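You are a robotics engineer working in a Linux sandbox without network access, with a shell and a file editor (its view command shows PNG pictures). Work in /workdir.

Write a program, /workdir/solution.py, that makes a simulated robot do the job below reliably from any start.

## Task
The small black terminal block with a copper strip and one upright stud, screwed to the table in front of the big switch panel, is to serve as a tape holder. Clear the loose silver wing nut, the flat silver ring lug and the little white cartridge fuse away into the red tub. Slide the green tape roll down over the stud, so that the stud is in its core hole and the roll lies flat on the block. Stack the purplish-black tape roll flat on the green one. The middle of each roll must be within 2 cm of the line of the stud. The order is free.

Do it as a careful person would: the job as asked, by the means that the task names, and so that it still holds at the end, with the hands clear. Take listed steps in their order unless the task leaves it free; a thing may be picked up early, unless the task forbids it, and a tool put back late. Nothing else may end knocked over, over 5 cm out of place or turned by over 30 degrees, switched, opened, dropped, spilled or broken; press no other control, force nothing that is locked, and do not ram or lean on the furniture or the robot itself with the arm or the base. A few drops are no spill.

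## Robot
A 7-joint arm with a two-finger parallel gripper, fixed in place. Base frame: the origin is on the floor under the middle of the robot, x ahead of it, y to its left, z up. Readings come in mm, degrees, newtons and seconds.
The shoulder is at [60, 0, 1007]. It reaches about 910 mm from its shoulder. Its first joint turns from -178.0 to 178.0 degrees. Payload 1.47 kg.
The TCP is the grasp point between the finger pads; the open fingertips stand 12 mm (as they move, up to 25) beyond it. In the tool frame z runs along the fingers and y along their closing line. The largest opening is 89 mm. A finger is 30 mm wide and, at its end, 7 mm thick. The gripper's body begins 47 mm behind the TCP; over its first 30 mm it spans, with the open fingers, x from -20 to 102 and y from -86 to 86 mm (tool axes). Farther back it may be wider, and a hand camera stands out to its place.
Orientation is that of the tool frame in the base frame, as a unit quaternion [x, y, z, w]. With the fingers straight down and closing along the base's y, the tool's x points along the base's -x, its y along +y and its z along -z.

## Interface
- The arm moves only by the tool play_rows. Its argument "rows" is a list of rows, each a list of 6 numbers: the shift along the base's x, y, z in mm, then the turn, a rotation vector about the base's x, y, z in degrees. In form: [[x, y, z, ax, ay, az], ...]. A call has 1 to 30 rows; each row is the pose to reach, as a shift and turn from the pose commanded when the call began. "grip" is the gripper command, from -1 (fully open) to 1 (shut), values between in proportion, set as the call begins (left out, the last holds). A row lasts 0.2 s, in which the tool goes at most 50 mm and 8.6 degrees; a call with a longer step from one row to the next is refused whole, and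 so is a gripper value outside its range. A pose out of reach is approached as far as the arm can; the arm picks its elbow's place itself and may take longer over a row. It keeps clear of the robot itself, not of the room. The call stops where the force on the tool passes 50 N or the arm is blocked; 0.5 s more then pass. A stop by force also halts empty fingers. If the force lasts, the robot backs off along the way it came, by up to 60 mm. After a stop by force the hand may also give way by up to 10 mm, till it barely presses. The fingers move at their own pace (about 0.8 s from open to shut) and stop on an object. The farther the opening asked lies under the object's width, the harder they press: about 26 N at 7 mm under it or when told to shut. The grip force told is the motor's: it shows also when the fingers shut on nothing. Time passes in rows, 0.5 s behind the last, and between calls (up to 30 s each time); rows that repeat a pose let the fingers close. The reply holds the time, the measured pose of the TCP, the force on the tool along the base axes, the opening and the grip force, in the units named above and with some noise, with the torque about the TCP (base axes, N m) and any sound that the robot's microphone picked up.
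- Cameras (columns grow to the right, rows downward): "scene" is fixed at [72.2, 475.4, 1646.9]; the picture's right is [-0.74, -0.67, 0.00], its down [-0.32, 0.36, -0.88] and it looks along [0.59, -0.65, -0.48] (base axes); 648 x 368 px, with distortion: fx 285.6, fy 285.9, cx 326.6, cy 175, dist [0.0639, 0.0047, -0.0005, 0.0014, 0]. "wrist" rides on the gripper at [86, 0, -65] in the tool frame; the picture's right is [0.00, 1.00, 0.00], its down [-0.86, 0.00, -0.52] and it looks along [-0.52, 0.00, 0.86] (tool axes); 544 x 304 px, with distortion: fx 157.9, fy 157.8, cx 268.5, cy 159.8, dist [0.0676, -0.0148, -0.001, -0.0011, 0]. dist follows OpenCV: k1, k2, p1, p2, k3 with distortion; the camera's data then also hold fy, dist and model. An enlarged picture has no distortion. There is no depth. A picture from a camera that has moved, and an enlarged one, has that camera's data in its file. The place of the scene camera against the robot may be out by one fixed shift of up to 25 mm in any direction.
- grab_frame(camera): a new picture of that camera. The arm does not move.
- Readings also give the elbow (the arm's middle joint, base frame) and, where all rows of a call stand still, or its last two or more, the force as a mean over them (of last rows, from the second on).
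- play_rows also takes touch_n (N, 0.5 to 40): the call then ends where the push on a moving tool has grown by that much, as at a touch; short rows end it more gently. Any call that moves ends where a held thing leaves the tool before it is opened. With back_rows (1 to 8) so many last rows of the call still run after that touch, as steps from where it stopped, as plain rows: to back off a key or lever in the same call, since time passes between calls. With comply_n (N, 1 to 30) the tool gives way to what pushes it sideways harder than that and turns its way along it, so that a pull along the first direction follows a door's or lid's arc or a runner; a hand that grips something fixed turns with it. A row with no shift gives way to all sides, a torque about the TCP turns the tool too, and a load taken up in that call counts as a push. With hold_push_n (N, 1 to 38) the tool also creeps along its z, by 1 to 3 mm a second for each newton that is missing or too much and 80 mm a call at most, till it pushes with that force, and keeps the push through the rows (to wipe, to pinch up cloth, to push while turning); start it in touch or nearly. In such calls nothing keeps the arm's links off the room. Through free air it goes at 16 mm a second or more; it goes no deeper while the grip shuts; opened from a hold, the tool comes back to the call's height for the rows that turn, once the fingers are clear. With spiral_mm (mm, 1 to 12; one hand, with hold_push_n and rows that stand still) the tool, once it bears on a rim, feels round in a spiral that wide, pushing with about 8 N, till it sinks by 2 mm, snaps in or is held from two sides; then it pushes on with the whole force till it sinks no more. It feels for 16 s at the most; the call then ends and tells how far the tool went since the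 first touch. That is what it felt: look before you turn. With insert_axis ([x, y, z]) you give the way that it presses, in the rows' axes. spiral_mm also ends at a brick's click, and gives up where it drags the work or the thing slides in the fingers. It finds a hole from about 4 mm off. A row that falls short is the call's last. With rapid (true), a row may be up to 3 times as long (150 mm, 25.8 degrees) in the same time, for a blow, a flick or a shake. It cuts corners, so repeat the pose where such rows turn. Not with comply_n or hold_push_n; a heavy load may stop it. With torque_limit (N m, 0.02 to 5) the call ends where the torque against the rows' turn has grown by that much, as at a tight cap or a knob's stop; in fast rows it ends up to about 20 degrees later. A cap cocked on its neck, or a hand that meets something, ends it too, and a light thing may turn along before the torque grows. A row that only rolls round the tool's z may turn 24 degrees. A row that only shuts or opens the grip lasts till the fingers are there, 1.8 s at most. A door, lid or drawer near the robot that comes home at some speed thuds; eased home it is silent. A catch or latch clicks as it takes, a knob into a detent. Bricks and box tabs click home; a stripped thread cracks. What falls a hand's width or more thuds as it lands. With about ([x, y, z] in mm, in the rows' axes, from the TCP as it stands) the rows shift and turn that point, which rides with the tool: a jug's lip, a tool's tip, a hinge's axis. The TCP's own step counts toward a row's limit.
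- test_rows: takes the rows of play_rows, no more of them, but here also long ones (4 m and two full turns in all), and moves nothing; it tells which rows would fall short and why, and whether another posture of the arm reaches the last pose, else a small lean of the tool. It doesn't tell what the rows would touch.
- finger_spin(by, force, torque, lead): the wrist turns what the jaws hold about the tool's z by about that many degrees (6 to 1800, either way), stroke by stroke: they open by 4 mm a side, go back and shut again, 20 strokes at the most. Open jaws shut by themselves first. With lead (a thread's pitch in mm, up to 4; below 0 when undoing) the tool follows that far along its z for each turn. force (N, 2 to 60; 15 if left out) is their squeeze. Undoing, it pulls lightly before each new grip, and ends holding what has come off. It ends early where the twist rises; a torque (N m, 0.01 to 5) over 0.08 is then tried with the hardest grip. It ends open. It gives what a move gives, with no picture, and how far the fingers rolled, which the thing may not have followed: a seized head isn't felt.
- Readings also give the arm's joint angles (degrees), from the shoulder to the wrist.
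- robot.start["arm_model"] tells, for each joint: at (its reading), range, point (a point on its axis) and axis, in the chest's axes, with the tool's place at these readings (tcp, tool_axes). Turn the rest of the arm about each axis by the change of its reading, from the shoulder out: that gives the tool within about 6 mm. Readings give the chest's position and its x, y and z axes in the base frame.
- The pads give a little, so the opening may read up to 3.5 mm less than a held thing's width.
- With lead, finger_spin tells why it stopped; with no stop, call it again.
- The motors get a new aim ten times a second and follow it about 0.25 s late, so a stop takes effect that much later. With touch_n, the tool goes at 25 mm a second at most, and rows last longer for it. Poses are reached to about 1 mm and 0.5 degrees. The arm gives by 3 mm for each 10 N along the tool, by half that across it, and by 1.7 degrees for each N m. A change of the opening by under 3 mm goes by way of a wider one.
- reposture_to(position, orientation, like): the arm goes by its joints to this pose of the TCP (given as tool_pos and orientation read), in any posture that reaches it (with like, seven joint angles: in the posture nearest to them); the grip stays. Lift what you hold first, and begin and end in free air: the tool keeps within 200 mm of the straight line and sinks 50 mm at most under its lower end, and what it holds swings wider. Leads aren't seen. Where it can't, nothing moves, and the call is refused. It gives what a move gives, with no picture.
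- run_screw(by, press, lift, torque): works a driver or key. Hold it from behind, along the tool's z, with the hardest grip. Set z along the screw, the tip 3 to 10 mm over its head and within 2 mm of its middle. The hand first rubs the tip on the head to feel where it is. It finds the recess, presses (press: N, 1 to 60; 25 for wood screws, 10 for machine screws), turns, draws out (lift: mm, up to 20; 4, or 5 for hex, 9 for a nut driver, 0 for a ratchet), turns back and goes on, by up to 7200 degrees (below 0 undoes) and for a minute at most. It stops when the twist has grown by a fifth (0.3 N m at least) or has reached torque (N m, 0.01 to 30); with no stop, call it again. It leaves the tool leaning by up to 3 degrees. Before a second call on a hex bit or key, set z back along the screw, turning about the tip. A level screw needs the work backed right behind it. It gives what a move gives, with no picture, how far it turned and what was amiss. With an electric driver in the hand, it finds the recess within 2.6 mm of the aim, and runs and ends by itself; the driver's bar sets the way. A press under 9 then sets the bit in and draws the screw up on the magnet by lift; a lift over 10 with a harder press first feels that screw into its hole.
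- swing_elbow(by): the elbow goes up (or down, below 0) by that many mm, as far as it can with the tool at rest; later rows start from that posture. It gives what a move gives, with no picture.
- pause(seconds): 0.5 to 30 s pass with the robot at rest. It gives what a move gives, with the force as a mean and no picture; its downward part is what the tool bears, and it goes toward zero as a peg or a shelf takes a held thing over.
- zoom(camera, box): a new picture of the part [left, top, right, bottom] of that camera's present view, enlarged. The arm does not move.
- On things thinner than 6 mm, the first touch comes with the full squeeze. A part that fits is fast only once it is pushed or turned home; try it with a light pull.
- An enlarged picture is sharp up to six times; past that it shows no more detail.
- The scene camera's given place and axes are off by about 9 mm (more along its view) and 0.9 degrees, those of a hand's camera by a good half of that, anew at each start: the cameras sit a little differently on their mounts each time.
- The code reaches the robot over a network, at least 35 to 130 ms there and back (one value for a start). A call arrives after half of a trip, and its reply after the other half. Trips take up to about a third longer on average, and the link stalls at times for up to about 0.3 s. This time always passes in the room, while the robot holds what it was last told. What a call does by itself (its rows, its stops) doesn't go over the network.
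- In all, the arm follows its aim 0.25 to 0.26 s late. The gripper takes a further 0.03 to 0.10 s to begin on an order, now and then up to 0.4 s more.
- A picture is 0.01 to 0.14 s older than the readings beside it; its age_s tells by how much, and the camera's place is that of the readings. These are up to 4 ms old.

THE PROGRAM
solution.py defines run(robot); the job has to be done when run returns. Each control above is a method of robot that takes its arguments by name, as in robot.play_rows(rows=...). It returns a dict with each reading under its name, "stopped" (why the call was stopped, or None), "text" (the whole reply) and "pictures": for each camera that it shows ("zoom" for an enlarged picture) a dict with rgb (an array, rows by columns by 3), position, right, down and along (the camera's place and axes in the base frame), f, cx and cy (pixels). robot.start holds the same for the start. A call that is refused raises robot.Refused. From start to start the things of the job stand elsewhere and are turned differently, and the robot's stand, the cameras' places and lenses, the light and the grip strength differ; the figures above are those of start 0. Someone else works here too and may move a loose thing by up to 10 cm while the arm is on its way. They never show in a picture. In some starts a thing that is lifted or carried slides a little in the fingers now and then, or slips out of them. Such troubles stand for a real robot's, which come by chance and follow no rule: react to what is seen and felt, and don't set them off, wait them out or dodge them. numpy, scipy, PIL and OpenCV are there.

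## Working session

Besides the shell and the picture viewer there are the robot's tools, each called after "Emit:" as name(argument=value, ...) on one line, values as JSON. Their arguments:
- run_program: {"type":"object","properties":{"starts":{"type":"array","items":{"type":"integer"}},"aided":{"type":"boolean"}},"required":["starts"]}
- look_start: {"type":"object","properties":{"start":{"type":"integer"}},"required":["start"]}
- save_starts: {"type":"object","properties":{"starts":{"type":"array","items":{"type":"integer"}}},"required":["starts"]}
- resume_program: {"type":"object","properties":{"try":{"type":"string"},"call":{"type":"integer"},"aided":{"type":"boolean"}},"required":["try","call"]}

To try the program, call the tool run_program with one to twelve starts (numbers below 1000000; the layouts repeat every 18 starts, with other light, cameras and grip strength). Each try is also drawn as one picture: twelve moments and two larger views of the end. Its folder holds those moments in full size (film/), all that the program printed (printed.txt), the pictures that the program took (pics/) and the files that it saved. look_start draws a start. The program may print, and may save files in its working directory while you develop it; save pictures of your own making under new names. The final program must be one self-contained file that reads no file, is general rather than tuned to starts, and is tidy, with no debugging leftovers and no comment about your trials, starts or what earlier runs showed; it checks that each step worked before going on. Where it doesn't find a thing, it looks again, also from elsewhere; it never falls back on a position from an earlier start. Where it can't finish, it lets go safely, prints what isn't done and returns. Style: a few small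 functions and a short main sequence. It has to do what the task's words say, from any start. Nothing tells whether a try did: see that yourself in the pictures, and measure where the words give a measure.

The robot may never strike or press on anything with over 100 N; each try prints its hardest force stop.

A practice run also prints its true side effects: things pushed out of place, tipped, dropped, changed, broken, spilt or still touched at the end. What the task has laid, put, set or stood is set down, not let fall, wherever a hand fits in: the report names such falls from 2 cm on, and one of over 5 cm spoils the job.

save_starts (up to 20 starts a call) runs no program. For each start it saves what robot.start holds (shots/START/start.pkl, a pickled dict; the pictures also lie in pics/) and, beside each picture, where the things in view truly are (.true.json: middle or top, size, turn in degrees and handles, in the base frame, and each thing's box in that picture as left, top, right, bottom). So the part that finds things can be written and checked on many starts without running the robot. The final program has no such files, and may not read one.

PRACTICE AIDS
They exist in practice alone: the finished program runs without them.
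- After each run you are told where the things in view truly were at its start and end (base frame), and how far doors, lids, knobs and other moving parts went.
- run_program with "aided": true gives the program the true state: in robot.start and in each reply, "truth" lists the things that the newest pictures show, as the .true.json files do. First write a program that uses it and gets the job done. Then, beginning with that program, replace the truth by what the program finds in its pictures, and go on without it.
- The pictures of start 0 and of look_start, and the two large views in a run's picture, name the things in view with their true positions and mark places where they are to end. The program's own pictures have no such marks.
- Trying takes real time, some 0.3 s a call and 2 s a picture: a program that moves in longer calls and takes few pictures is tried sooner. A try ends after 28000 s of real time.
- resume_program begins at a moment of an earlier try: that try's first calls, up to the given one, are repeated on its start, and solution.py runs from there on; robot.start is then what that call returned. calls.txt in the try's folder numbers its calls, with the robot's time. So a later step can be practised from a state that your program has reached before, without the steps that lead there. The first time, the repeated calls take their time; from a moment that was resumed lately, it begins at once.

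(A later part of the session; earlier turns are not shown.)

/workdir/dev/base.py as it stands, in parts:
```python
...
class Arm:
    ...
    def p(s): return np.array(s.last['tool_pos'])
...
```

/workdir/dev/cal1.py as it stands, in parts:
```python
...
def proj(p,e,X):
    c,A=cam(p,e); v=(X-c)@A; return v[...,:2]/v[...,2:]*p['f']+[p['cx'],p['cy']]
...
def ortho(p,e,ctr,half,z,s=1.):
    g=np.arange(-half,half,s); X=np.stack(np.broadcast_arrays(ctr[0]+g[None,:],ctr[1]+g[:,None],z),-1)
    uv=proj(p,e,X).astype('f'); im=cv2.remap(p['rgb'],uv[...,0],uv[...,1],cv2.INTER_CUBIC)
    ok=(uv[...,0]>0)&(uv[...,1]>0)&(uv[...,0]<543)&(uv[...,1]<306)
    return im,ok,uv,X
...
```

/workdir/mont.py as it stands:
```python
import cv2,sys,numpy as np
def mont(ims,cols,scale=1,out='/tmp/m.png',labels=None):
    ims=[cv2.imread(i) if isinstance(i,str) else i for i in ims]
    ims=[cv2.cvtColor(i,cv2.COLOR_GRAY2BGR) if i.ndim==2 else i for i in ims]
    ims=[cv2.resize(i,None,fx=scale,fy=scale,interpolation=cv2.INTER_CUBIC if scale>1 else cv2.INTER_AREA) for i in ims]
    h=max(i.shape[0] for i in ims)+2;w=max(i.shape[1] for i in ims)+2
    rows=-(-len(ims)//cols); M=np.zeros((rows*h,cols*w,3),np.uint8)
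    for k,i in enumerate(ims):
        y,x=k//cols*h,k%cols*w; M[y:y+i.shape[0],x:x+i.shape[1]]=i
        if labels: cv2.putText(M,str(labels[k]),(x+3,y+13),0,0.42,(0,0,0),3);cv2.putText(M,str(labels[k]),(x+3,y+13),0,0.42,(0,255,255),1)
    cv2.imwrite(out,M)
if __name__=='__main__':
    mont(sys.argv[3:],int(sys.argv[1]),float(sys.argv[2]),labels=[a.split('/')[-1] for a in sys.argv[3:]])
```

Emit:
run_program(starts=[0,1,3,4,5,8,10,13,14,15,16,17], aided=true)

```text
start 0: the program ran to its end; ended at 51 s after 42 calls; force stops 0; side effects: none; picture: runs/007_start0/film.png
truly, at the start (base frame, mm): wing nut middle [495.0, -14.0, 949.0], turned 114.0 degrees; dead cell tub middle [483.0, -314.0, 962.0], turned 42.0 degrees; ring lug middle [581.0, -188.0, 943.0], turned 60.0 degrees; cartridge fuse middle [667.0, -39.0, 943.0], turned -35.0 degrees; insulating tape middle [585.0, -24.0, 949.0], turned -33.0 degrees; terminal post middle [740.0, 0.0, 953.0], turned -90.0 degrees; tape roll middle [475.0, -141.0, 950.0], turned -77.0 degrees
truly, at the end (base frame, mm): wing nut middle [495.0, -14.0, 949.0], turned 114.0 degrees; dead cell tub middle [483.0, -314.0, 962.0], turned 42.0 degrees; ring lug middle [581.0, -188.0, 943.0], turned 60.0 degrees; cartridge fuse middle [667.0, -39.0, 943.0], turned -35.0 degrees; insulating tape middle [585.0, -24.0, 949.0], turned -33.0 degrees; terminal post middle [740.0, 0.0, 953.0], turned -90.0 degrees; tape roll middle [475.0, -141.0, 950.0], turned -77.0 degrees; AA cell middle [717.0, -320.0, 951.0], turned -90.0 degrees; machine screw middle [724.0, -196.0, 948.0], turned -92.0 degrees; AA cell middle [740.0, -320.0, 951.0], turned -90.0 degrees; cell tray middle [740.0, -320.0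, 951.0], turned -90.0 degrees; machine screw middle [722.0, -154.0, 948.0], turned -102.0 degrees; screw tray middle [740.0, -180.0, 951.0], turned -90.0 degrees; AA cell middle [763.0, -320.0, 951.0], turned -90.0 degrees; cell tester middle [760.0, -460.0, 958.0], turned -90.0 degrees
truly, parts that move: main switch turns from 0 (shut) to 90 (open) degrees: 0 at the start, 0 to 0 on the way, 0 at the end; nav lamp switch turns from -15 (shut) to 15 (open) degrees: -15 at the start, -15 to -15 on the way, -15 at the end; blower switch turns from -15 (shut) to 15 (open) degrees: -15 at the start, -15 to -15 on the way, -15 at the end; test key slides from 0 (shut) to 3 (open) mm: -0 at the start, -0 to -0 on the way, -0 at the end

start 1: the program ran to its end; ended at 52 s after 42 calls; force stops 0; side effects: none; picture: runs/007_start1/film.png
truly, at the start (base frame, mm): wing nut middle [513.0, -12.0, 949.0], turned -8.0 degrees; dead cell tub middle [441.0, -275.0, 962.0], turned 160.0 degrees; ring lug middle [616.0, -80.0, 943.0], turned 134.0 degrees; cartridge fuse middle [756.0, -32.0, 943.0], turned 153.0 degrees; insulating tape middle [578.0, 32.0, 949.0], turned 90.0 degrees; terminal post middle [740.0, 50.0, 953.0], turned -90.0 degrees; tape roll middle [455.0, -165.0, 950.0], turned 166.0 degrees
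truly, at the end (base frame, mm): wing nut middle [513.0, -12.0, 949.0], turned -8.0 degrees; dead cell tub middle [441.0, -275.0, 962.0], turned 160.0 degrees; ring lug middle [616.0, -80.0, 943.0], turned 134.0 degrees; insulating tape middle [578.0, 32.0, 949.0], turned 90.0 degrees; terminal post middle [740.0, 50.0, 953.0], turned -90.0 degrees; tape roll middle [455.0, -165.0, 950.0], turned 166.0 degrees; AA cell middle [717.0, -270.0, 951.0], turned -90.0 degrees; AA cell middle [740.0, -270.0, 951.0], turned -90.0 degrees; cell tray middle [740.0, -270.0, 951.0], turned -90.0 degrees; screw tray middle [740.0, -130.0, 951.0], turned -90.0 degrees; AA cell middle [763.0, -270.0, 951.0], turned -90.0 degrees; cell tester middle [760.0, -410.0, 958.0], turned -90.0 degrees
truly, parts that move: nav lamp switch turns from -15 (shut) to 15 (open) degrees: -15 at the start, -15 to -15 on the way, -15 at the end; main switch turns from 0 (shut) to 90 (open) degrees: 0 at the start, 0 to 0 on the way, 0 at the end; blower switch turns from -15 (shut) to 15 (open) degrees: -15 at the start, -15 to -15 on the way, -15 at the end; test key slides from 0 (shut) to 3 (open) mm: -0 at the start, -0 to -0 on the way, -0 at the end

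start 3: the program ran to its end; ended at 54 s after 42 calls; force stops 0; side effects: none; picture: runs/007_start3/film.png
truly, at the start (base frame, mm): wing nut middle [406.0, -347.0, 949.0], turned 147.0 degrees; dead cell tub middle [387.0, -457.0, 962.0], turned -149.0 degrees; ring lug middle [402.0, -52.0, 943.0], turned -105.0 degrees; cartridge fuse middle [725.0, 55.0, 943.0], turned -107.0 degrees; insulating tape middle [549.0, -16.0, 949.0], turned -91.0 degrees; terminal post middle [690.0, 0.0, 953.0], turned -90.0 degrees; tape roll middle [482.0, -139.0, 950.0], turned 15.0 degrees
truly, at the end (base frame, mm): wing nut middle [406.0, -347.0, 949.0], turned 147.0 degrees; dead cell tub middle [387.0, -457.0, 962.0], turned -149.0 degrees; ring lug middle [402.0, -52.0, 943.0], turned -105.0 degrees; insulating tape middle [549.0, -16.0, 949.0], turned -91.0 degrees; terminal post middle [690.0, 0.0, 953.0], turned -90.0 degrees; tape roll middle [482.0, -139.0, 950.0], turned 15.0 degrees; test key middle [668.0, -480.0, 968.0], slid to -0.0 (shut 0.0, open 3.0); AA cell middle [667.0, -320.0, 951.0], turned -90.0 degrees; AA cell middle [690.0, -320.0, 951.0], turned -90.0 degrees; cell tray middle [690.0, -320.0, 951.0], turned -90.0 degrees; cell tester middle [710.0, -460.0, 958.0], turned -90.0 degrees; AA cell middle [713.0, -320.0, 951.0], turned -90.0 degrees; screw tray middle [690.0, -180.0, 951.0], turned -90.0 degrees; battery cable stub middle [670.0, -680.0, 950.0], turned -82.0 degrees
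truly, parts that move: main switch turns from 0 (shut) to 90 (open) degrees: 0 at the start, 0 to 0 on the way, 0 at the end; nav lamp switch turns from -15 (shut) to 15 (open) degrees: -15 at the start, -15 to -15 on the way, -15 at the end; blower switch turns from -15 (shut) to 15 (open) degrees: -15 at the start, -15 to -15 on the way, -15 at the end; test key slides from 0 (shut) to 3 (open) mm: -0 at the start, -0 to -0 on the way, -0 at the end; plus contact slides from 0 (shut) to 0 (open) mm: -0 at the start, -0 to -0 on the way, -0 at the end

start 4: the program ran to its end; ended at 51 s after 42 calls; force stops 0; side effects: none; picture: runs/007_start4/film.png
truly, at the start (base frame, mm): wing nut middle [395.0, 394.0, 949.0], turned 172.0 degrees; dead cell tub middle [555.0, 42.0, 962.0], turned 112.0 degrees; ring lug middle [524.0, 571.0, 943.0], turned 38.0 degrees; cartridge fuse middle [456.0, 543.0, 943.0], turned 16.0 degrees; insulating tape middle [318.0, 491.0, 949.0], turned -85.0 degrees; terminal post middle [382.0, 594.0, 953.0], turned -45.0 degrees; tape roll middle [187.0, 433.0, 950.0], turned 171.0 degrees
truly, at the end (base frame, mm): wing nut middle [395.0, 394.0, 949.0], turned 172.0 degrees; dead cell tub middle [555.0, 42.0, 962.0], turned 112.0 degrees; ring lug middle [524.0, 571.0, 943.0], turned 38.0 degrees; cartridge fuse middle [456.0, 543.0, 943.0], turned 16.0 degrees; insulating tape middle [318.0, 491.0, 949.0], turned -85.0 degrees; terminal post middle [382.0, 594.0, 953.0], turned -45.0 degrees; tape roll middle [187.0, 433.0, 950.0], turned 171.0 degrees; test key middle [706.0, 239.0, 968.0], slid to -0.0 (shut 0.0, open 3.0); AA cell middle [592.0, 352.0, 951.0], turned -45.0 degrees; cell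 tester middle [721.0, 283.0, 958.0], turned -45.0 degrees; AA cell middle [608.0, 368.0, 951.0], turned -45.0 degrees; cell tray middle [608.0, 368.0, 951.0], turned -45.0 degrees; battery cable stub middle [848.0, 100.0, 950.0], turned -37.0 degrees; plus contact middle [766.0, 288.0, 969.0], slid to -0.0 (shut 0.0, open 0.0); AA cell middle [624.0, 384.0, 951.0], turned -45.0 degrees; battery cable stub middle [880.0, 146.0, 950.0], turned -49.0 degrees
truly, parts that move: nav lamp switch turns from -15 (shut) to 15 (open) degrees: -15 at the start, -15 to -15 on the way, -15 at the end; blower switch turns from -15 (shut) to 15 (open) degrees: -15 at the start, -15 to -15 on the way, -15 at the end; main switch turns from 0 (shut) to 90 (open) degrees: 0 at the start, 0 to 0 on the way, 0 at the end; test key slides from 0 (shut) to 3 (open) mm: -0 at the start, -0 to -0 on the way, -0 at the end; plus contact slides from 0 (shut) to 0 (open) mm: -0 at the start, -0 to -0 on the way, -0 at the end; minus contact slides from 0 (shut) to 4 (open) mm: -0 at the start, -0 to -0 on the way, -0 at the end

start 5: the program ran to its end; ended at 53 s after 42 calls; force stops 0; side effects: none; picture: runs/007_start5/film.png
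truly, at the start (base frame, mm): wing nut middle [514.0, -412.0, 949.0], turned 157.0 degrees; dead cell tub middle [409.0, -270.0, 962.0], turned -179.0 degrees; ring lug middle [480.0, -197.0, 943.0], turned 138.0 degrees; cartridge fuse middle [650.0, -91.0, 943.0], turned -84.0 degrees; insulating tape middle [544.0, -16.0, 949.0], turned -157.0 degrees; terminal post middle [690.0, 0.0, 953.0], turned -90.0 degrees; tape roll middle [411.0, 19.0, 950.0], turned -53.0 degrees
truly, at the end (base frame, mm): wing nut middle [514.0, -412.0, 949.0], turned 157.0 degrees; dead cell tub middle [409.0, -270.0, 962.0], turned -179.0 degrees; ring lug middle [480.0, -197.0, 943.0], turned 138.0 degrees; cartridge fuse middle [650.0, -91.0, 943.0], turned -84.0 degrees; insulating tape middle [544.0, -16.0, 949.0], turned -157.0 degrees; terminal post middle [690.0, 0.0, 953.0], turned -90.0 degrees; tape roll middle [411.0, 19.0, 950.0], turned -53.0 degrees; machine screw middle [675.0, -196.0, 948.0], turned -92.0 degrees; AA cell middle [667.0, -320.0, 951.0], turned -90.0 degrees; machine screw middle [672.0, -154.0, 948.0], turned -102.0 degrees; screw tray middle [690.0, -180.0, 951.0], turned -90.0 degrees; AA cell middle [690.0, -320.0, 951.0], turned -90.0 degrees; cell tray middle [690.0, -320.0, 951.0], turned -90.0 degrees; machine screw middle [708.0, -195.0, 948.0], turned -72.0 degrees; machine screw middle [705.0, -154.0, 948.0], turned -82.0 degrees; AA cell middle [713.0, -320.0, 951.0], turned -90.0 degrees
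truly, parts that move: main switch turns from 0 (shut) to 90 (open) degrees: 0 at the start, 0 to 0 on the way, 0 at the end; nav lamp switch turns from -15 (shut) to 15 (open) degrees: -15 at the start, -15 to -15 on the way, -15 at the end; blower switch turns from -15 (shut) to 15 (open) degrees: -15 at the start, -15 to -15 on the way, -15 at the end; test key slides from 0 (shut) to 3 (open) mm: -0 at the start, -0 to -0 on the way, -0 at the end; minus contact slides from 0 (shut) to 4 (open) mm: -0 at the start, -0 to -0 on the way, -0 at the end

start 8: the program ran to its end; ended at 51 s after 42 calls; force stops 0; side effects: none; picture: runs/007_start8/film.png
truly, at the start (base frame, mm): wing nut middle [462.0, -415.0, 949.0], turned -34.0 degrees; dead cell tub middle [438.0, -493.0, 962.0], turned -95.0 degrees; ring lug middle [423.0, -270.0, 943.0], turned 108.0 degrees; cartridge fuse middle [646.0, -36.0, 943.0], turned 162.0 degrees; insulating tape middle [571.0, -41.0, 949.0], turned -66.0 degrees; terminal post middle [740.0, 0.0, 953.0], turned -90.0 degrees; tape roll middle [470.0, -108.0, 950.0], turned 119.0 degrees
truly, at the end (base frame, mm): wing nut middle [462.0, -415.0, 949.0], turned -34.0 degrees; dead cell tub middle [438.0, -493.0, 962.0], turned -95.0 degrees; ring lug middle [423.0, -270.0, 943.0], turned 108.0 degrees; insulating tape middle [571.0, -41.0, 949.0], turned -66.0 degrees; tape roll middle [470.0, -108.0, 950.0], turned 119.0 degrees; test key middle [718.0, -480.0, 968.0], slid to -0.0 (shut 0.0, open 3.0); AA cell middle [717.0, -320.0, 951.0], turned -90.0 degrees; cell tester middle [760.0, -460.0, 958.0], turned -90.0 degrees; AA cell middle [740.0, -320.0, 951.0], turned -90.0 degrees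; cell tray middle [740.0, -320.0, 951.0], turned -90.0 degrees; AA cell middle [763.0, -320.0, 951.0], turned -90.0 degrees; minus contact middle [795.0, -432.0, 969.0], slid to -0.0 (shut 0.0, open 4.0); screw tray middle [740.0, -180.0, 951.0], turned -90.0 degrees
truly, parts that move: main switch turns from 0 (shut) to 90 (open) degrees: 0 at the start, 0 to 0 on the way, 0 at the end; nav lamp switch turns from -15 (shut) to 15 (open) degrees: -15 at the start, -15 to -15 on the way, -15 at the end; test key slides from 0 (shut) to 3 (open) mm: -0 at the start, -0 to -0 on the way, -0 at the end; blower switch turns from -15 (shut) to 15 (open) degrees: -15 at the start, -15 to -15 on the way, -15 at the end; minus contact slides from 0 (shut) to 4 (open) mm: -0 at the start, -0 to -0 on the way, -0 at the end

start 10: the program ran to its end; ended at 51 s after 42 calls; force stops 0; side effects: none; picture: runs/007_start10/film.png
truly, at the start (base frame, mm): wing nut middle [502.0, 347.0, 949.0], turned -52.0 degrees; dead cell tub middle [618.0, -46.0, 962.0], turned -122.0 degrees; ring lug middle [407.0, 96.0, 943.0], turned -177.0 degrees; cartridge fuse middle [467.0, 403.0, 943.0], turned 153.0 degrees; insulating tape middle [385.0, 328.0, 949.0], turned 168.0 degrees; terminal post middle [488.0, 488.0, 953.0], turned -45.0 degrees; tape roll middle [619.0, 165.0, 950.0], turned -135.0 degrees
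truly, at the end (base frame, mm): wing nut middle [502.0, 347.0, 949.0], turned -52.0 degrees; dead cell tub middle [618.0, -46.0, 962.0], turned -122.0 degrees; ring lug middle [407.0, 96.0, 943.0], turned -177.0 degrees; cartridge fuse middle [467.0, 403.0, 943.0], turned 153.0 degrees; insulating tape middle [385.0, 328.0, 949.0], turned 168.0 degrees; terminal post middle [488.0, 488.0, 953.0], turned -45.0 degrees; tape roll middle [619.0, 165.0, 950.0], turned -135.0 degrees; test key middle [812.0, 133.0, 968.0], slid to -0.0 (shut 0.0, open 3.0); cell tray middle [714.0, 262.0, 951.0], turned -45.0 degrees; cell tester middle [827.0, 177.0, 958.0], turned -45.0 degrees; screw tray middle [615.0, 361.0, 951.0], turned -45.0 degrees
truly, parts that move: main switch turns from 0 (shut) to 90 (open) degrees: 0 at the start, 0 to 0 on the way, 0 at the end; nav lamp switch turns from -15 (shut) to 15 (open) degrees: -15 at the start, -15 to -15 on the way, -15 at the end; blower switch turns from -15 (shut) to 15 (open) degrees: -15 at the start, -15 to -15 on the way, -15 at the end; test key slides from 0 (shut) to 3 (open) mm: -0 at the start, -0 to -0 on the way, -0 at the end; minus contact slides from 0 (shut) to 4 (open) mm: -0 at the start, -0 to -0 on the way, -0 at the end; plus contact slides from 0 (shut) to 0 (open) mm: -0 at the start, -0 to -0 on the way, -0 at the end

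start 13: the program ran to its end; ended at 51 s after 42 calls; force stops 0; side effects: none; picture: runs/007_start13/film.png
truly, at the start (base frame, mm): wing nut middle [492.0, -454.0, 949.0], turned -164.0 degrees; dead cell tub middle [570.0, -257.0, 962.0], turned -169.0 degrees; ring lug middle [378.0, -267.0, 943.0], turned -7.0 degrees; cartridge fuse middle [749.0, 13.0, 943.0], turned 159.0 degrees; insulating tape middle [520.0, -30.0, 949.0], turned -90.0 degrees; terminal post middle [690.0, 0.0, 953.0], turned -90.0 degrees; tape roll middle [574.0, -141.0, 950.0], turned -7.0 degrees
truly, at the end (base frame, mm): wing nut middle [492.0, -454.0, 949.0], turned -164.0 degrees; dead cell tub middle [570.0, -257.0, 962.0], turned -169.0 degrees; ring lug middle [378.0, -267.0, 943.0], turned -7.0 degrees; cartridge fuse middle [749.0, 13.0, 943.0], turned 159.0 degrees; insulating tape middle [520.0, -30.0, 949.0], turned -90.0 degrees; terminal post middle [690.0, 0.0, 953.0], turned -90.0 degrees; tape roll middle [574.0, -141.0, 950.0], turned -7.0 degrees; machine screw middle [675.0, -196.0, 948.0], turned -92.0 degrees; AA cell middle [667.0, -320.0, 951.0], turned -90.0 degrees; machine screw middle [672.0, -154.0, 948.0], turned -102.0 degrees; screw tray middle [690.0, -180.0, 951.0], turned -90.0 degrees; AA cell middle [690.0, -320.0, 951.0], turned -90.0 degrees; cell tray middle [690.0, -320.0, 951.0], turned -90.0 degrees; machine screw middle [708.0, -195.0, 948.0], turned -72.0 degrees; machine screw middle [705.0, -154.0, 948.0], turned -82.0 degrees; AA cell middle [713.0, -320.0, 951.0], turned -90.0 degrees
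truly, parts that move: main switch turns from 0 (shut) to 90 (open) degrees: 0 at the start, 0 to 0 on the way, 0 at the end; nav lamp switch turns from -15 (shut) to 15 (open) degrees: -15 at the start, -15 to -15 on the way, -15 at the end; blower switch turns from -15 (shut) to 15 (open) degrees: -15 at the start, -15 to -15 on the way, -15 at the end; test key slides from 0 (shut) to 3 (open) mm: -0 at the start, -0 to -0 on the way, -0 at the end

start 14: the program ran to its end; ended at 50 s after 42 calls; force stops 0; side effects: none; picture: runs/007_start14/film.png
truly, at the start (base frame, mm): wing nut middle [434.0, 96.0, 949.0], turned -70.0 degrees; dead cell tub middle [388.0, 305.0, 962.0], turned -105.0 degrees; ring lug middle [304.0, 510.0, 943.0], turned 120.0 degrees; cartridge fuse middle [489.0, 543.0, 943.0], turned -144.0 degrees; insulating tape middle [290.0, 368.0, 949.0], turned 49.0 degrees; terminal post middle [382.0, 523.0, 953.0], turned -45.0 degrees; tape roll middle [136.0, 301.0, 950.0], turned -44.0 degrees
truly, at the end (base frame, mm): wing nut middle [434.0, 96.0, 949.0], turned -70.0 degrees; dead cell tub middle [388.0, 305.0, 962.0], turned -105.0 degrees; ring lug middle [304.0, 510.0, 943.0], turned 120.0 degrees; cartridge fuse middle [489.0, 543.0, 943.0], turned -144.0 degrees; insulating tape middle [290.0, 368.0, 949.0], turned 49.0 degrees; terminal post middle [382.0, 523.0, 953.0], turned -45.0 degrees; tape roll middle [136.0, 301.0, 950.0], turned -44.0 degrees; machine screw middle [510.0, 374.0, 948.0], turned -47.0 degrees; screw tray middle [509.0, 396.0, 951.0], turned -45.0 degrees; machine screw middle [532.0, 397.0, 948.0], turned -27.0 degrees; AA cell middle [592.0, 281.0, 951.0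], turned -45.0 degrees; AA cell middle [608.0, 297.0, 951.0], turned -45.0 degrees; cell tray middle [608.0, 297.0, 951.0], turned -45.0 degrees; AA cell middle [624.0, 313.0, 951.0], turned -45.0 degrees; blower switch middle [614.0, 529.0, 1020.0], turned to -15.0 degrees (shut -15.0, open 15.0); nav lamp switch middle [572.0, 572.0, 1020.0], turned to -15.0 degrees (shut -15.0, open 15.0)
truly, parts that move: main switch turns from 0 (shut) to 90 (open) degrees: 0 at the start, 0 to 0 on the way, 0 at the end; nav lamp switch turns from -15 (shut) to 15 (open) degrees: -15 at the start, -15 to -15 on the way, -15 at the end; blower switch turns from -15 (shut) to 15 (open) degrees: -15 at the start, -15 to -15 on the way, -15 at the end; test key slides from 0 (shut) to 3 (open) mm: -0 at the start, -0 to -0 on the way, -0 at the end; minus contact slides from 0 (shut) to 4 (open) mm: -0 at the start, -0 to -0 on the way, -0 at the end; plus contact slides from 0 (shut) to 0 (open) mm: -0 at the start, -0 to -0 on the way, -0 at the end

start 15: the program ran to its end; ended at 51 s after 42 calls; force stops 0; side effects: none; picture: runs/007_start15/film.png
truly, at the start (base frame, mm): wing nut middle [400.0, -408.0, 949.0], turned 171.0 degrees; dead cell tub middle [435.0, -523.0, 962.0], turned -117.0 degrees; ring lug middle [421.0, -6.0, 943.0], turned 14.0 degrees; cartridge fuse middle [712.0, -81.0, 943.0], turned -111.0 degrees; insulating tape middle [542.0, -11.0, 949.0], turned -35.0 degrees; terminal post middle [690.0, 0.0, 953.0], turned -90.0 degrees; tape roll middle [521.0, -340.0, 950.0], turned 41.0 degrees
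truly, at the end (base frame, mm): wing nut middle [400.0, -408.0, 949.0], turned 171.0 degrees; dead cell tub middle [435.0, -523.0, 962.0], turned -117.0 degrees; ring lug middle [421.0, -6.0, 943.0], turned 14.0 degrees; cartridge fuse middle [712.0, -81.0, 943.0], turned -111.0 degrees; insulating tape middle [542.0, -11.0, 949.0], turned -35.0 degrees; terminal post middle [690.0, 0.0, 953.0], turned -90.0 degrees; tape roll middle [521.0, -340.0, 950.0], turned 41.0 degrees; test key middle [668.0, -480.0, 968.0], slid to -0.0 (shut 0.0, open 3.0); cell tester middle [710.0, -460.0, 958.0], turned -90.0 degrees; AA cell middle [667.0, -320.0, 951.0], turned -90.0 degrees; AA cell middle [690.0, -320.0, 951.0], turned -90.0 degrees; cell tray middle [690.0, -320.0, 951.0], turned -90.0 degrees; AA cell middle [713.0, -320.0, 951.0], turned -90.0 degrees; machine screw middle [675.0, -196.0, 948.0], turned -92.0 degrees; screw tray middle [690.0, -180.0, 951.0], turned -90.0 degrees; machine screw middle [708.0, -195.0, 948.0], turned -72.0 degrees
truly, parts that move: main switch turns from 0 (shut) to 90 (open) degrees: 0 at the start, 0 to 0 on the way, 0 at the end; nav lamp switch turns from -15 (shut) to 15 (open) degrees: -15 at the start, -15 to -15 on the way, -15 at the end; blower switch turns from -15 (shut) to 15 (open) degrees: -15 at the start, -15 to -15 on the way, -15 at the end; test key slides from 0 (shut) to 3 (open) mm: -0 at the start, -0 to -0 on the way, -0 at the end

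start 16: the program ran to its end; ended at 50 s after 42 calls; force stops 0; side effects: none; picture: runs/007_start16/film.png
truly, at the start (base frame, mm): wing nut middle [536.0, -101.0, 949.0], turned -104.0 degrees; dead cell tub middle [412.0, -423.0, 962.0], turned -167.0 degrees; ring lug middle [596.0, -366.0, 943.0], turned -95.0 degrees; cartridge fuse middle [732.0, -31.0, 943.0], turned -43.0 degrees; insulating tape middle [549.0, -13.0, 949.0], turned -4.0 degrees; terminal post middle [690.0, 0.0, 953.0], turned -90.0 degrees; tape roll middle [498.0, -225.0, 950.0], turned -128.0 degrees
truly, at the end (base frame, mm): wing nut middle [536.0, -101.0, 949.0], turned -104.0 degrees; dead cell tub middle [412.0, -423.0, 962.0], turned -167.0 degrees; ring lug middle [596.0, -366.0, 943.0], turned -95.0 degrees; cartridge fuse middle [732.0, -31.0, 943.0], turned -43.0 degrees; insulating tape middle [549.0, -13.0, 949.0], turned -4.0 degrees; terminal post middle [690.0, 0.0, 953.0], turned -90.0 degrees; tape roll middle [498.0, -225.0, 950.0], turned -128.0 degrees; AA cell middle [667.0, -320.0, 951.0], turned -90.0 degrees; test key middle [668.0, -480.0, 968.0], slid to -0.0 (shut 0.0, open 3.0); AA cell middle [690.0, -320.0, 951.0], turned -90.0 degrees; cell tray middle [690.0, -320.0, 951.0], turned -90.0 degrees; AA cell middle [713.0, -320.0, 951.0], turned -90.0 degrees; cell tester middle [710.0, -460.0, 958.0], turned -90.0 degrees; machine screw middle [675.0, -196.0, 948.0], turned -92.0 degrees; minus contact middle [745.0, -432.0, 969.0], slid to -0.0 (shut 0.0, open 4.0); screw tray middle [690.0, -180.0, 951.0], turned -90.0 degrees
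truly, parts that move: main switch turns from 0 (shut) to 90 (open) degrees: 0 at the start, 0 to 0 on the way, 0 at the end; nav lamp switch turns from -15 (shut) to 15 (open) degrees: -15 at the start, -15 to -15 on the way, -15 at the end; blower switch turns from -15 (shut) to 15 (open) degrees: -15 at the start, -15 to -15 on the way, -15 at the end; test key slides from 0 (shut) to 3 (open) mm: -0 at the start, -0 to -0 on the way, -0 at the end; minus contact slides from 0 (shut) to 4 (open) mm: -0 at the start, -0 to -0 on the way, -0 at the end

start 17: the program ran to its end; ended at 49 s after 42 calls; force stops 0; side effects: none; picture: runs/007_start17/film.png
truly, at the start (base frame, mm): wing nut middle [426.0, -440.0, 949.0], turned -63.0 degrees; dead cell tub middle [226.0, -612.0, 962.0], turned -50.0 degrees; ring lug middle [503.0, -591.0, 943.0], turned 148.0 degrees; cartridge fuse middle [491.0, -365.0, 943.0], turned -99.0 degrees; insulating tape middle [372.0, -362.0, 949.0], turned 180.0 degrees; terminal post middle [523.0, -452.0, 953.0], turned -135.0 degrees; tape roll middle [108.0, -412.0, 950.0], turned -137.0 degrees
truly, at the end (base frame, mm): wing nut middle [426.0, -440.0, 949.0], turned -63.0 degrees; dead cell tub middle [226.0, -612.0, 962.0], turned -50.0 degrees; ring lug middle [503.0, -591.0, 943.0], turned 148.0 degrees; cartridge fuse middle [491.0, -365.0, 943.0], turned -99.0 degrees; insulating tape middle [372.0, -362.0, 949.0], turned 180.0 degrees; terminal post middle [523.0, -452.0, 953.0], turned -135.0 degrees; tape roll middle [108.0, -412.0, 950.0], turned -137.0 degrees; AA cell middle [281.0, -663.0, 951.0], turned -135.0 degrees; AA cell middle [297.0, -679.0, 951.0], turned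 -135.0 degrees; cell tray middle [297.0, -679.0, 951.0], turned -135.0 degrees; machine screw middle [374.0, -580.0, 948.0], turned -137.0 degrees; AA cell middle [313.0, -695.0, 951.0], turned -135.0 degrees; screw tray middle [396.0, -580.0, 951.0], turned -135.0 degrees; machine screw middle [402.0, -549.0, 948.0], turned -147.0 degrees; machine screw middle [397.0, -603.0, 948.0], turned -117.0 degrees; machine screw middle [425.0, -572.0, 948.0], turned -127.0 degrees
truly, parts that move: main switch turns from 0 (shut) to 90 (open) degrees: 0 at the start, 0 to 0 on the way, 0 at the end; nav lamp switch turns from -15 (shut) to 15 (open) degrees: -15 at the start, -15 to -15 on the way, -15 at the end; blower switch turns from -15 (shut) to 15 (open) degrees: -15 at the start, -15 to -15 on the way, -15 at the end; test key slides from 0 (shut) to 3 (open) mm: -0 at the start, -0 to -0 on the way, -0 at the end
```

```bash
cd /workdir/dev; cat > v1.py <<'E'
from cal1 import *
ims=[];lab=[]
fs=sorted(glob.glob('/workdir/runs/007*/log.pkl'))
for tag,n in (('wing nut','wing nut'),('oblique','wing nut'),('ring lug','ring lug'),('cartridge fuse','cartridge fuse')):
  for f in fs:
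    D=pickle.load(open(f,'rb')); l=[l for l in D['log'] if l['tag']==tag][0]
    im=ortho(l['pic'],np.zeros(6),D['truth'][n]['centre'],36,948,.28)[0]; ims.append(im[...,::-1].copy()); lab.append(f.split('/')[-2][9:])
mont(ims,6,1,labels=lab)
E
python3 v1.py
```

```text
(no output)
```

View /tmp/m.png

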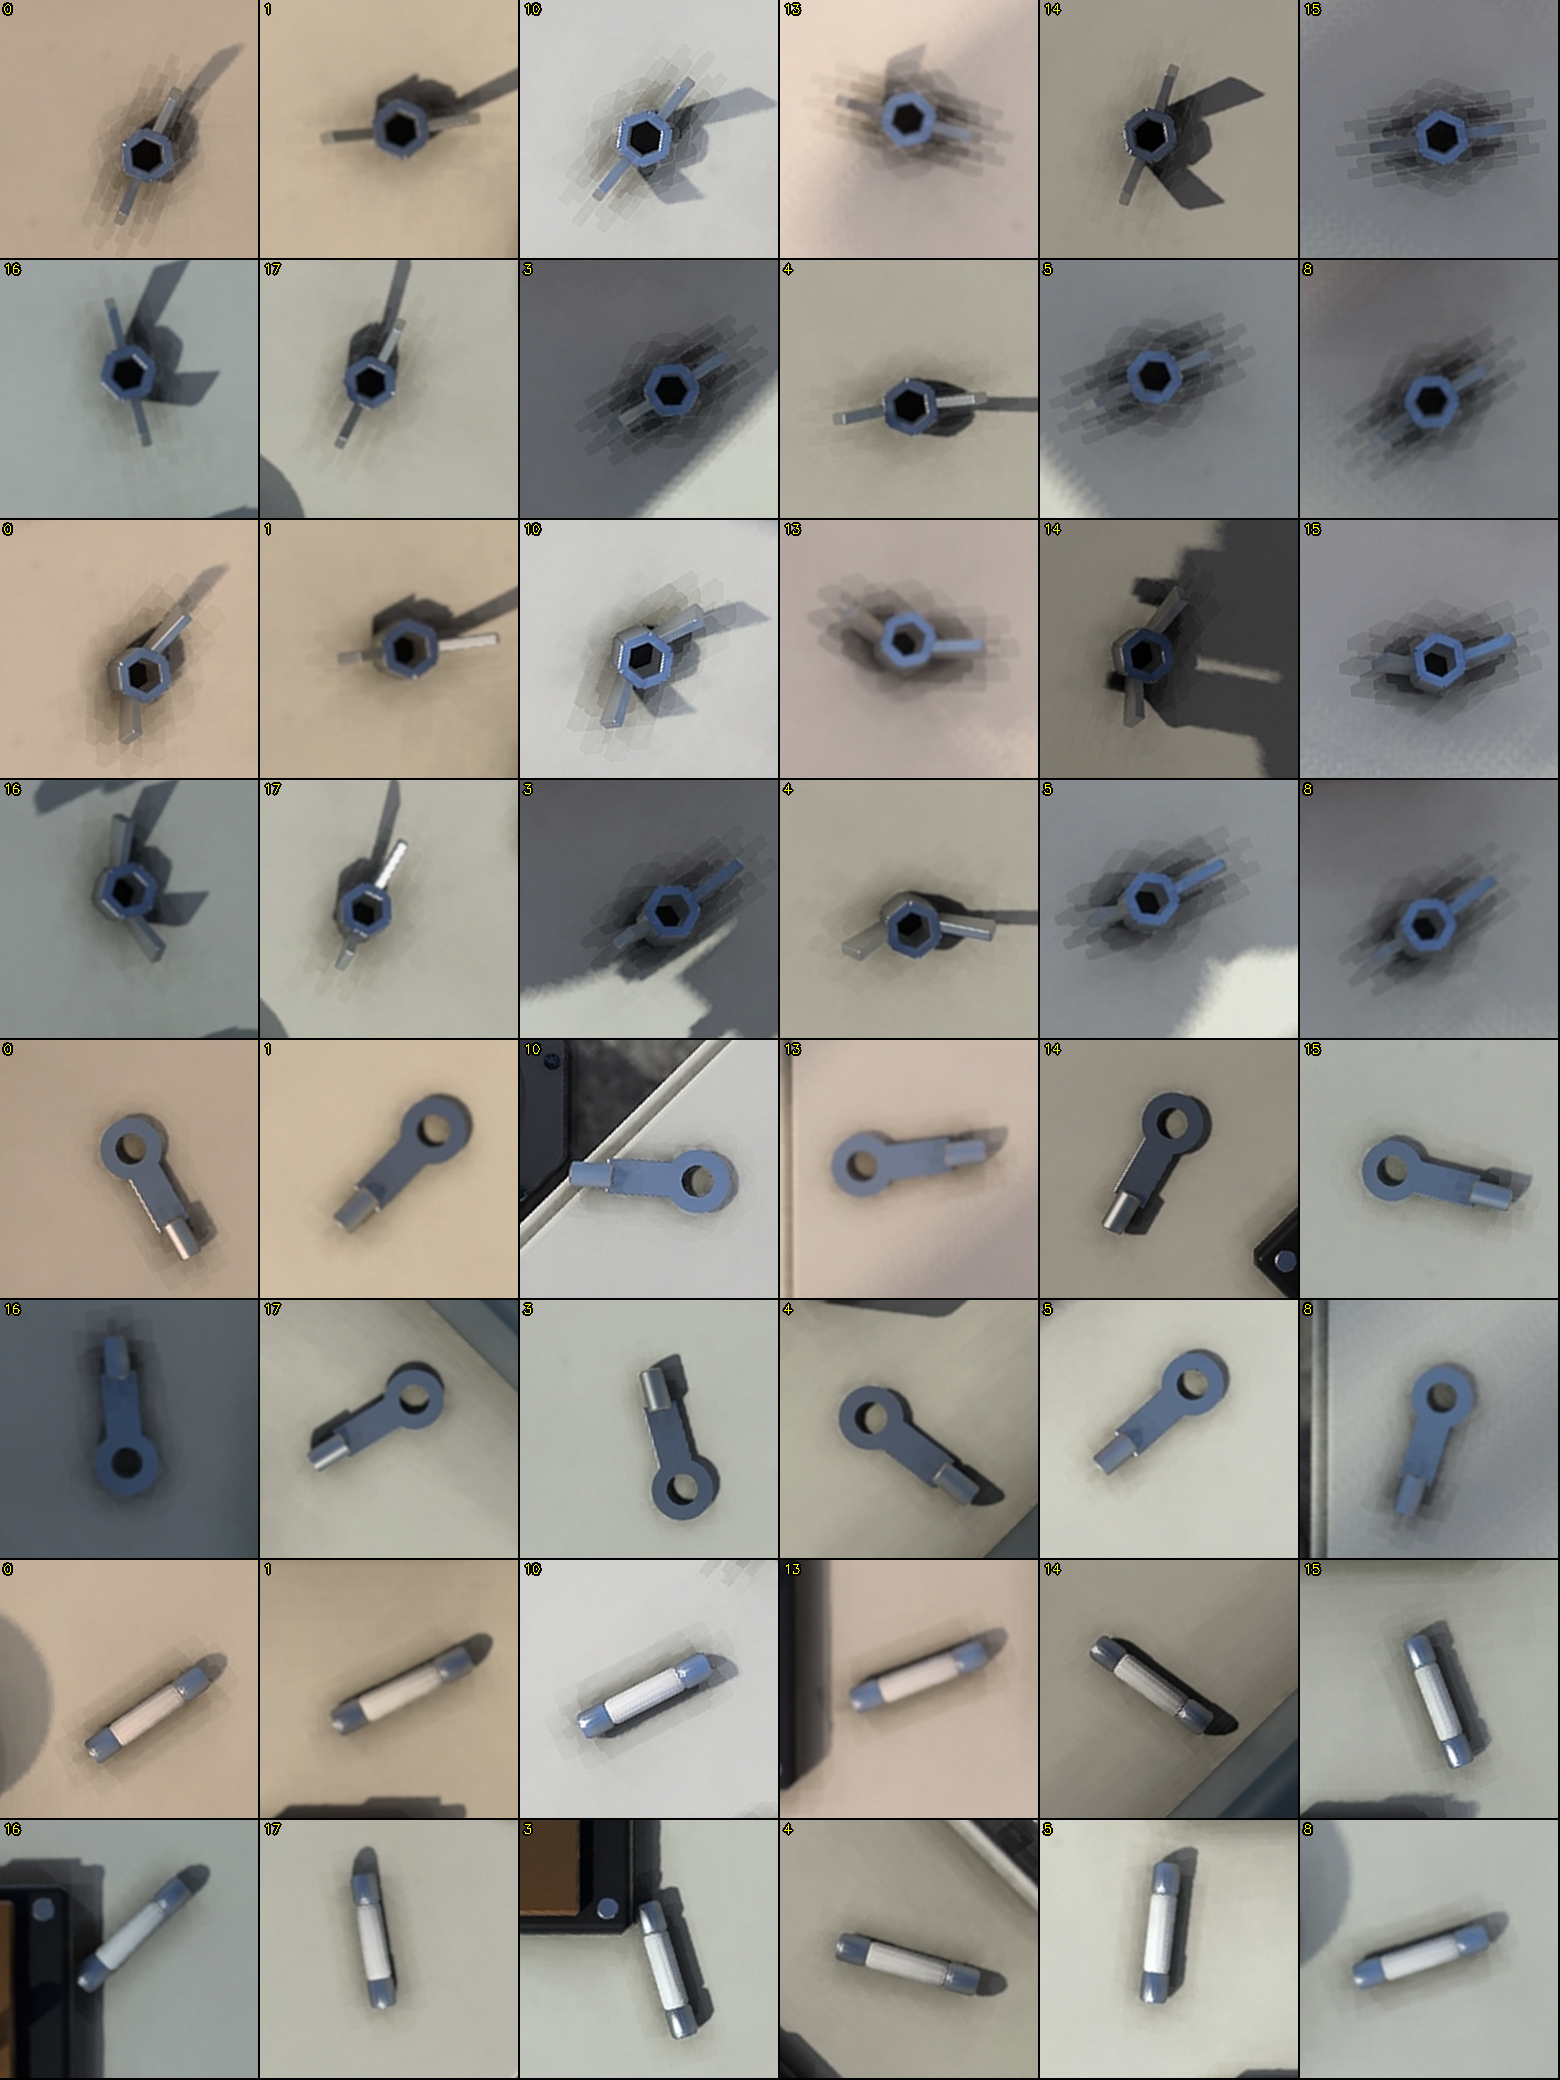

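```bash
cd /workdir/dev; cat > cal2.py <<'E'
from cal1 import *
def disc(p,e,T,show=None):
    s=.25;im,ok,uv,X=ortho(p,e,T,22,966,s); f=im.astype('f')+8
    b=np.log(f[...,2]); g=np.arange(-7,7.01,s); r=np.hypot(*np.meshgrid(g,g))
    t=np.clip((4-r)/s/2+.5,0,1).astype('f')
    sc=cv2.matchTemplate(b,t,cv2.TM_CCOEFF_NORMED); y,x=np.unravel_index(sc.argmax(),sc.shape); k=len(g)//2
    if show is not None: im=im[...,::-1].copy(); cv2.circle(im,(x+k,y+k),16,(0,255,0),1); show.append(im)
    return uv[y+k,x+k],sc.max()
def calib(D,show=None,z=966,use=range(6)):
    P=[l['pic'] for l in D['log'] if l['tag'] in('cal','terminal post')]; T=np.array(D['truth']['terminal post']['centre'])
    P=[P[i] for i in use]
    o=[disc(p,np.zeros(6),T,show) for p in P]
    def res(x): return np.concatenate([(proj(p,x[:6],np.r_[x[6:8],z])-u)/p['f']*200/.25 for p,(u,s) in zip(P,o)]+[x[:3]/3.5,x[3:6]/.35])
    s=least_squares(res,np.r_[np.zeros(6),T[:2]],loss='soft_l1')
    return s.x[:6],s.x[6:8]-T[:2],np.abs(s.fun[:-6]).max()*.25,[round(float(a[1]),2) for a in o]
if __name__=='__main__':
    show=[];E={}
    for f in sorted(glob.glob('/workdir/runs/007*/log.pkl')):
        D=pickle.load(open(f,'rb')); r=calib(D,show); E[f]=r[0]
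        print(f.split('/')[-2],*r, calib(D,None,use=(0,1,3,5))[1])
    mont(show,12,.8); pickle.dump(E,open('E.pkl','wb'))
    print(np.array([(Rot.from_quat(l['q']).inv().apply(l['pic']['position']-l['p'])) for l in D['log']]).std(0))
E
python3 cal2.py
```

```text
007_start0 [ 6.79  4.33 -3.55  0.1   0.19 -0.06] [1.5  0.05] 0.24089491067911326 [0.91, 0.88, 0.6, 0.9, 0.52, 0.96] [1.59 0.06]
007_start1 [ 0.11  1.17  9.62 -0.6   0.01  0.11] [-1.77  0.29] 0.6435084657993548 [0.84, 0.85, 0.5, 0.83, 0.46, 0.93] [-1.55  0.3 ]
007_start10 [ 4.32  0.41  2.1  -0.28  0.03  0.23] [-0.18 -1.94] 0.3145281383417712 [0.87, 0.88, 0.59, 0.87, 0.54, 0.95] [-0.15 -1.95]
007_start13 [-2.84  0.48 -1.37 -0.13 -0.14 -0.22] [1.72 0.27] 0.19344857352057318 [0.9, 0.9, 0.54, 0.91, 0.56, 0.97] [1.72 0.28]
007_start14 [ 2.76 -1.49 -5.16  0.16 -0.3   0.36] [-2.25  0.46] 0.2531941907041079 [0.87, 0.88, 0.49, 0.88, 0.45, 0.94] [-2.19  0.5 ]
007_start15 [ 3.12  2.48 -7.39 -0.02 -0.16 -0.03] [0.66 1.35] 0.1206008427956975 [0.9, 0.89, 0.52, 0.9, 0.49, 0.96] [0.67 1.32]
007_start16 [-5.16  1.77  0.68  0.12 -0.14 -0.39] [-0.81  1.42] 0.5314006670575131 [0.89, 0.87, 0.47, 0.89, 0.49, 0.96] [-0.61  1.42]
007_start17 [ -3.03   1.41 -10.34   0.02  -0.05  -0.13] [-1.62 -0.15] 0.21386101417973916 [0.91, 0.91, 0.51, 0.91, 0.51, 0.96] [-1.52 -0.22]
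007_start3 [ 1.84  7.14 -4.75 -0.17  0.44  0.17] [-0.54  1.69] 0.7119293585721943 [0.89, 0.87, 0.55, 0.88, 0.49, 0.96] [-0.16  1.7 ]
007_start4 [ 3.51  3.04  4.87  0.23  0.22 -0.  ] [ 1.08 -0.46] 0.15968925653204774 [0.88, 0.89, 0.55, 0.87, 0.54, 0.95] [ 1.07 -0.47]
007_start5 [-1.87  0.91 -2.7   0.13 -0.59 -0.04] [-1.59 -0.91] 0.20959803987866069 [0.91, 0.88, 0.49, 0.9, 0.46, 0.97] [-1.53 -0.93]
007_start8 [ 2.95 -2.67 -5.41 -0.   -0.07  0.28] [ 0.77 -0.83] 0.3344568009451594 [0.91, 0.91, 0.52, 0.91, 0.48, 0.97] [ 0.88 -0.83]
[0.76 0.74 0.27]
```

View /tmp/m.png

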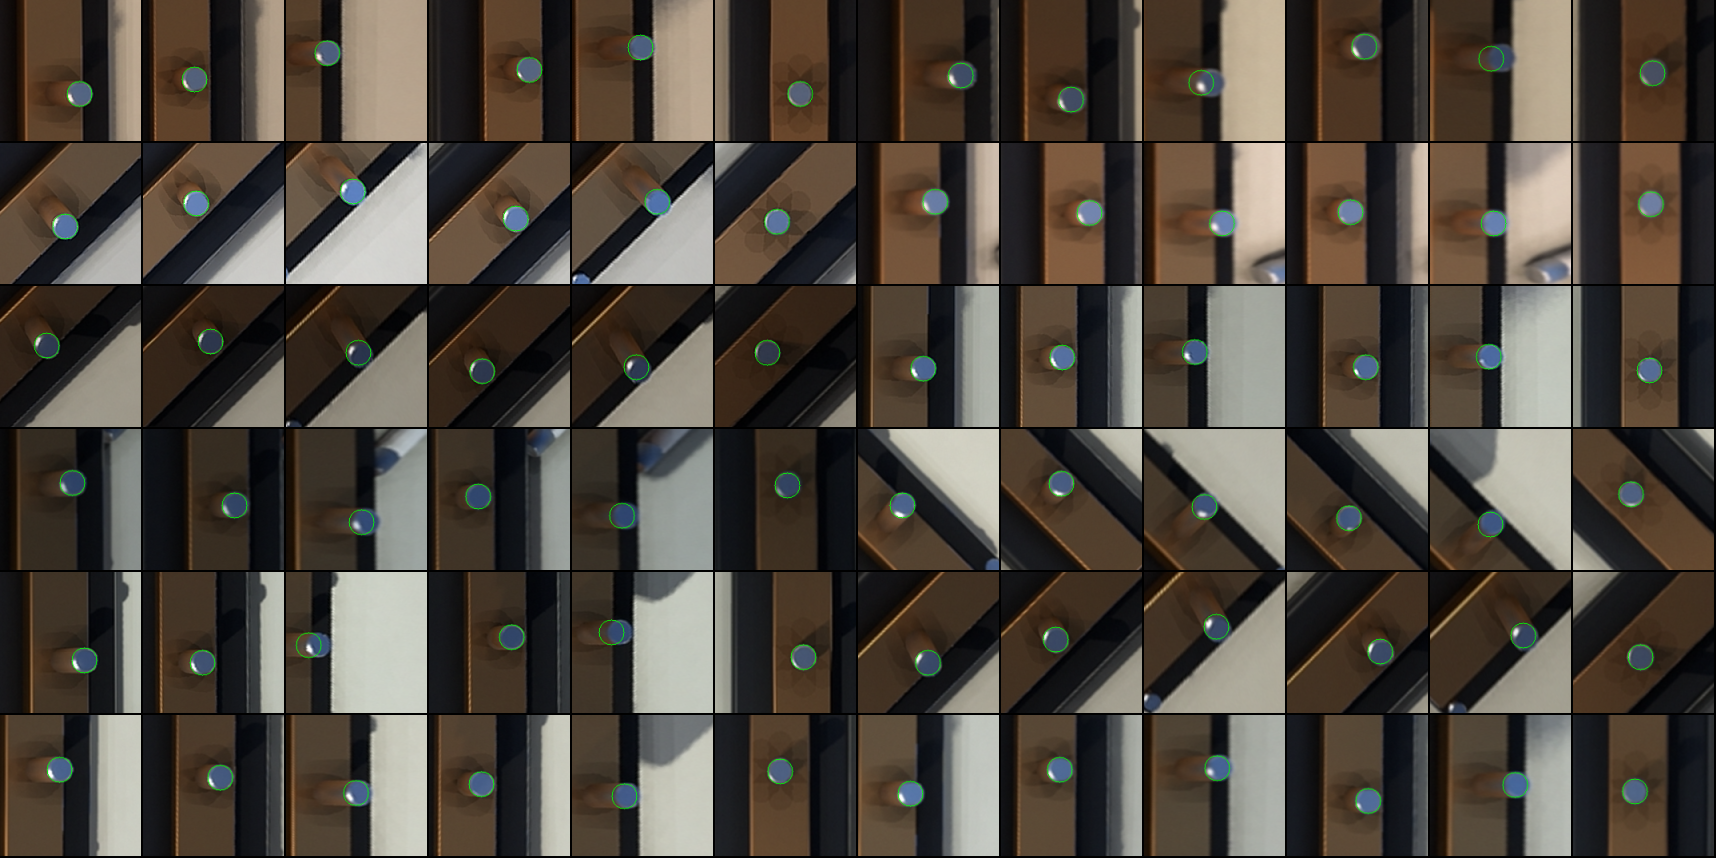

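```bash
cd /workdir/dev; cat > cal3.py <<'E'
from cal2 import *
E={}
for f in sorted(glob.glob('/workdir/runs/007*/log.pkl')):
    D=pickle.load(open(f,'rb')); L=D['log']
    As=[np.array([l['pic'][k] for k in('right','down','along')]).T for l in L]
    M=np.vstack([np.c_[A,np.eye(3)] for A in As]); y=np.concatenate([l['pic']['position']-l['p'] for l in L])
    x=np.linalg.lstsq(M,y,rcond=None)[0]; r=(M@x-y)
    for l in L: l['pic']['position']=l['pic']['position']-x[3:]
    c=calib(D,None,use=(0,1,3,5)); E[f]=(c[0],x[3:])
    print(f.split('/')[-2],x,'res',r.std().round(2),abs(r).max().round(2),'stud err',c[1],round(c[2],2))
pickle.dump(E,open('E.pkl','wb'))
E
python3 cal3.py
cat > v2.py <<'E'
from cal1 import *
E=pickle.load(open('E.pkl','rb')); out=[]
for n,z,half in (('wing nut',951,30),('ring lug',944,30),('cartridge fuse',945,30),('terminal post',948,60),('insulating tape',959,40),('tape roll',960,40),('dead cell tub',985,50)):
    acc=[]
    for f,(e,sh) in E.items():
        D=pickle.load(open(f,'rb')); l=[l for l in D['log'] if l['tag']==n][0]; l['pic']['position']=l['pic']['position']-sh
        t=[t for t in l['truth'] if t['name']==n][0]; s=half/220
        im=ortho(l['pic'],e,t['centre'],half,z,s)[0]
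        acc.append(cv2.warpAffine(im,cv2.getRotationMatrix2D((220,220),t['yaw'],1),(440,440),borderMode=cv2.BORDER_REPLICATE))
    m=np.clip(np.mean(acc,0)*1.3,0,255).astype('u1')[...,::-1].copy()
    for k in range(-half//5,half//5+1):
        p=int(round(220+k*5/s))
        if 0<=p<440: m[p,::4]=(0,255,255) if k%2==0 else (0,120,120); m[::4,p]=(0,255,255) if k%2==0 else (0,120,120)
    out.append(m)
mont(out,4)
E
python3 v2.py
```

```text
007_start0 [ -0.05 -40.37 -99.94   1.64   0.18   0.26] res 0.19 0.47 stud err [-0.25 -0.15] 0.11
007_start1 [  -0.16  -40.36 -100.25   -1.18    0.24   -0.18] res 0.18 0.71 stud err [-0.33  0.16] 0.08
007_start10 [  -0.1   -40.26 -100.47    0.28   -1.87   -0.26] res 0.19 0.42 stud err [-0.4   0.05] 0.07
007_start13 [ -0.01 -40.43 -99.7    1.81   0.28   0.51] res 0.22 0.74 stud err [-0.3   0.03] 0.11
007_start14 [   0.16  -40.28 -100.23   -1.5     0.39   -0.18] res 0.22 0.78 stud err [-0.68  0.01] 0.11
007_start15 [   0.03  -40.28 -100.48    1.13    1.11   -0.3 ] res 0.18 0.43 stud err [-0.31  0.26] 0.15
007_start16 [  -0.09  -40.27 -100.33   -0.4     1.26   -0.23] res 0.14 0.3 stud err [-0.1   0.17] 0.15
007_start17 [  -0.02  -40.39 -100.23   -1.49    0.03   -0.09] res 0.15 0.53 stud err [-0.02 -0.22] 0.1
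007_start3 [  -0.05  -40.38 -100.13    0.      1.88    0.1 ] res 0.17 0.51 stud err [-0.1  -0.14] 0.14
007_start4 [  -0.09  -40.31 -100.19    1.76   -0.19    0.05] res 0.22 0.8 stud err [-0.68 -0.27] 0.15
007_start5 [  -0.06  -40.28 -100.37   -1.26   -0.9    -0.15] res 0.19 0.56 stud err [-0.12 -0.11] 0.13
007_start8 [  -0.09  -40.31 -100.14    1.17   -0.85   -0.  ] res 0.19 0.44 stud err [-0.31  0.08] 0.06
```

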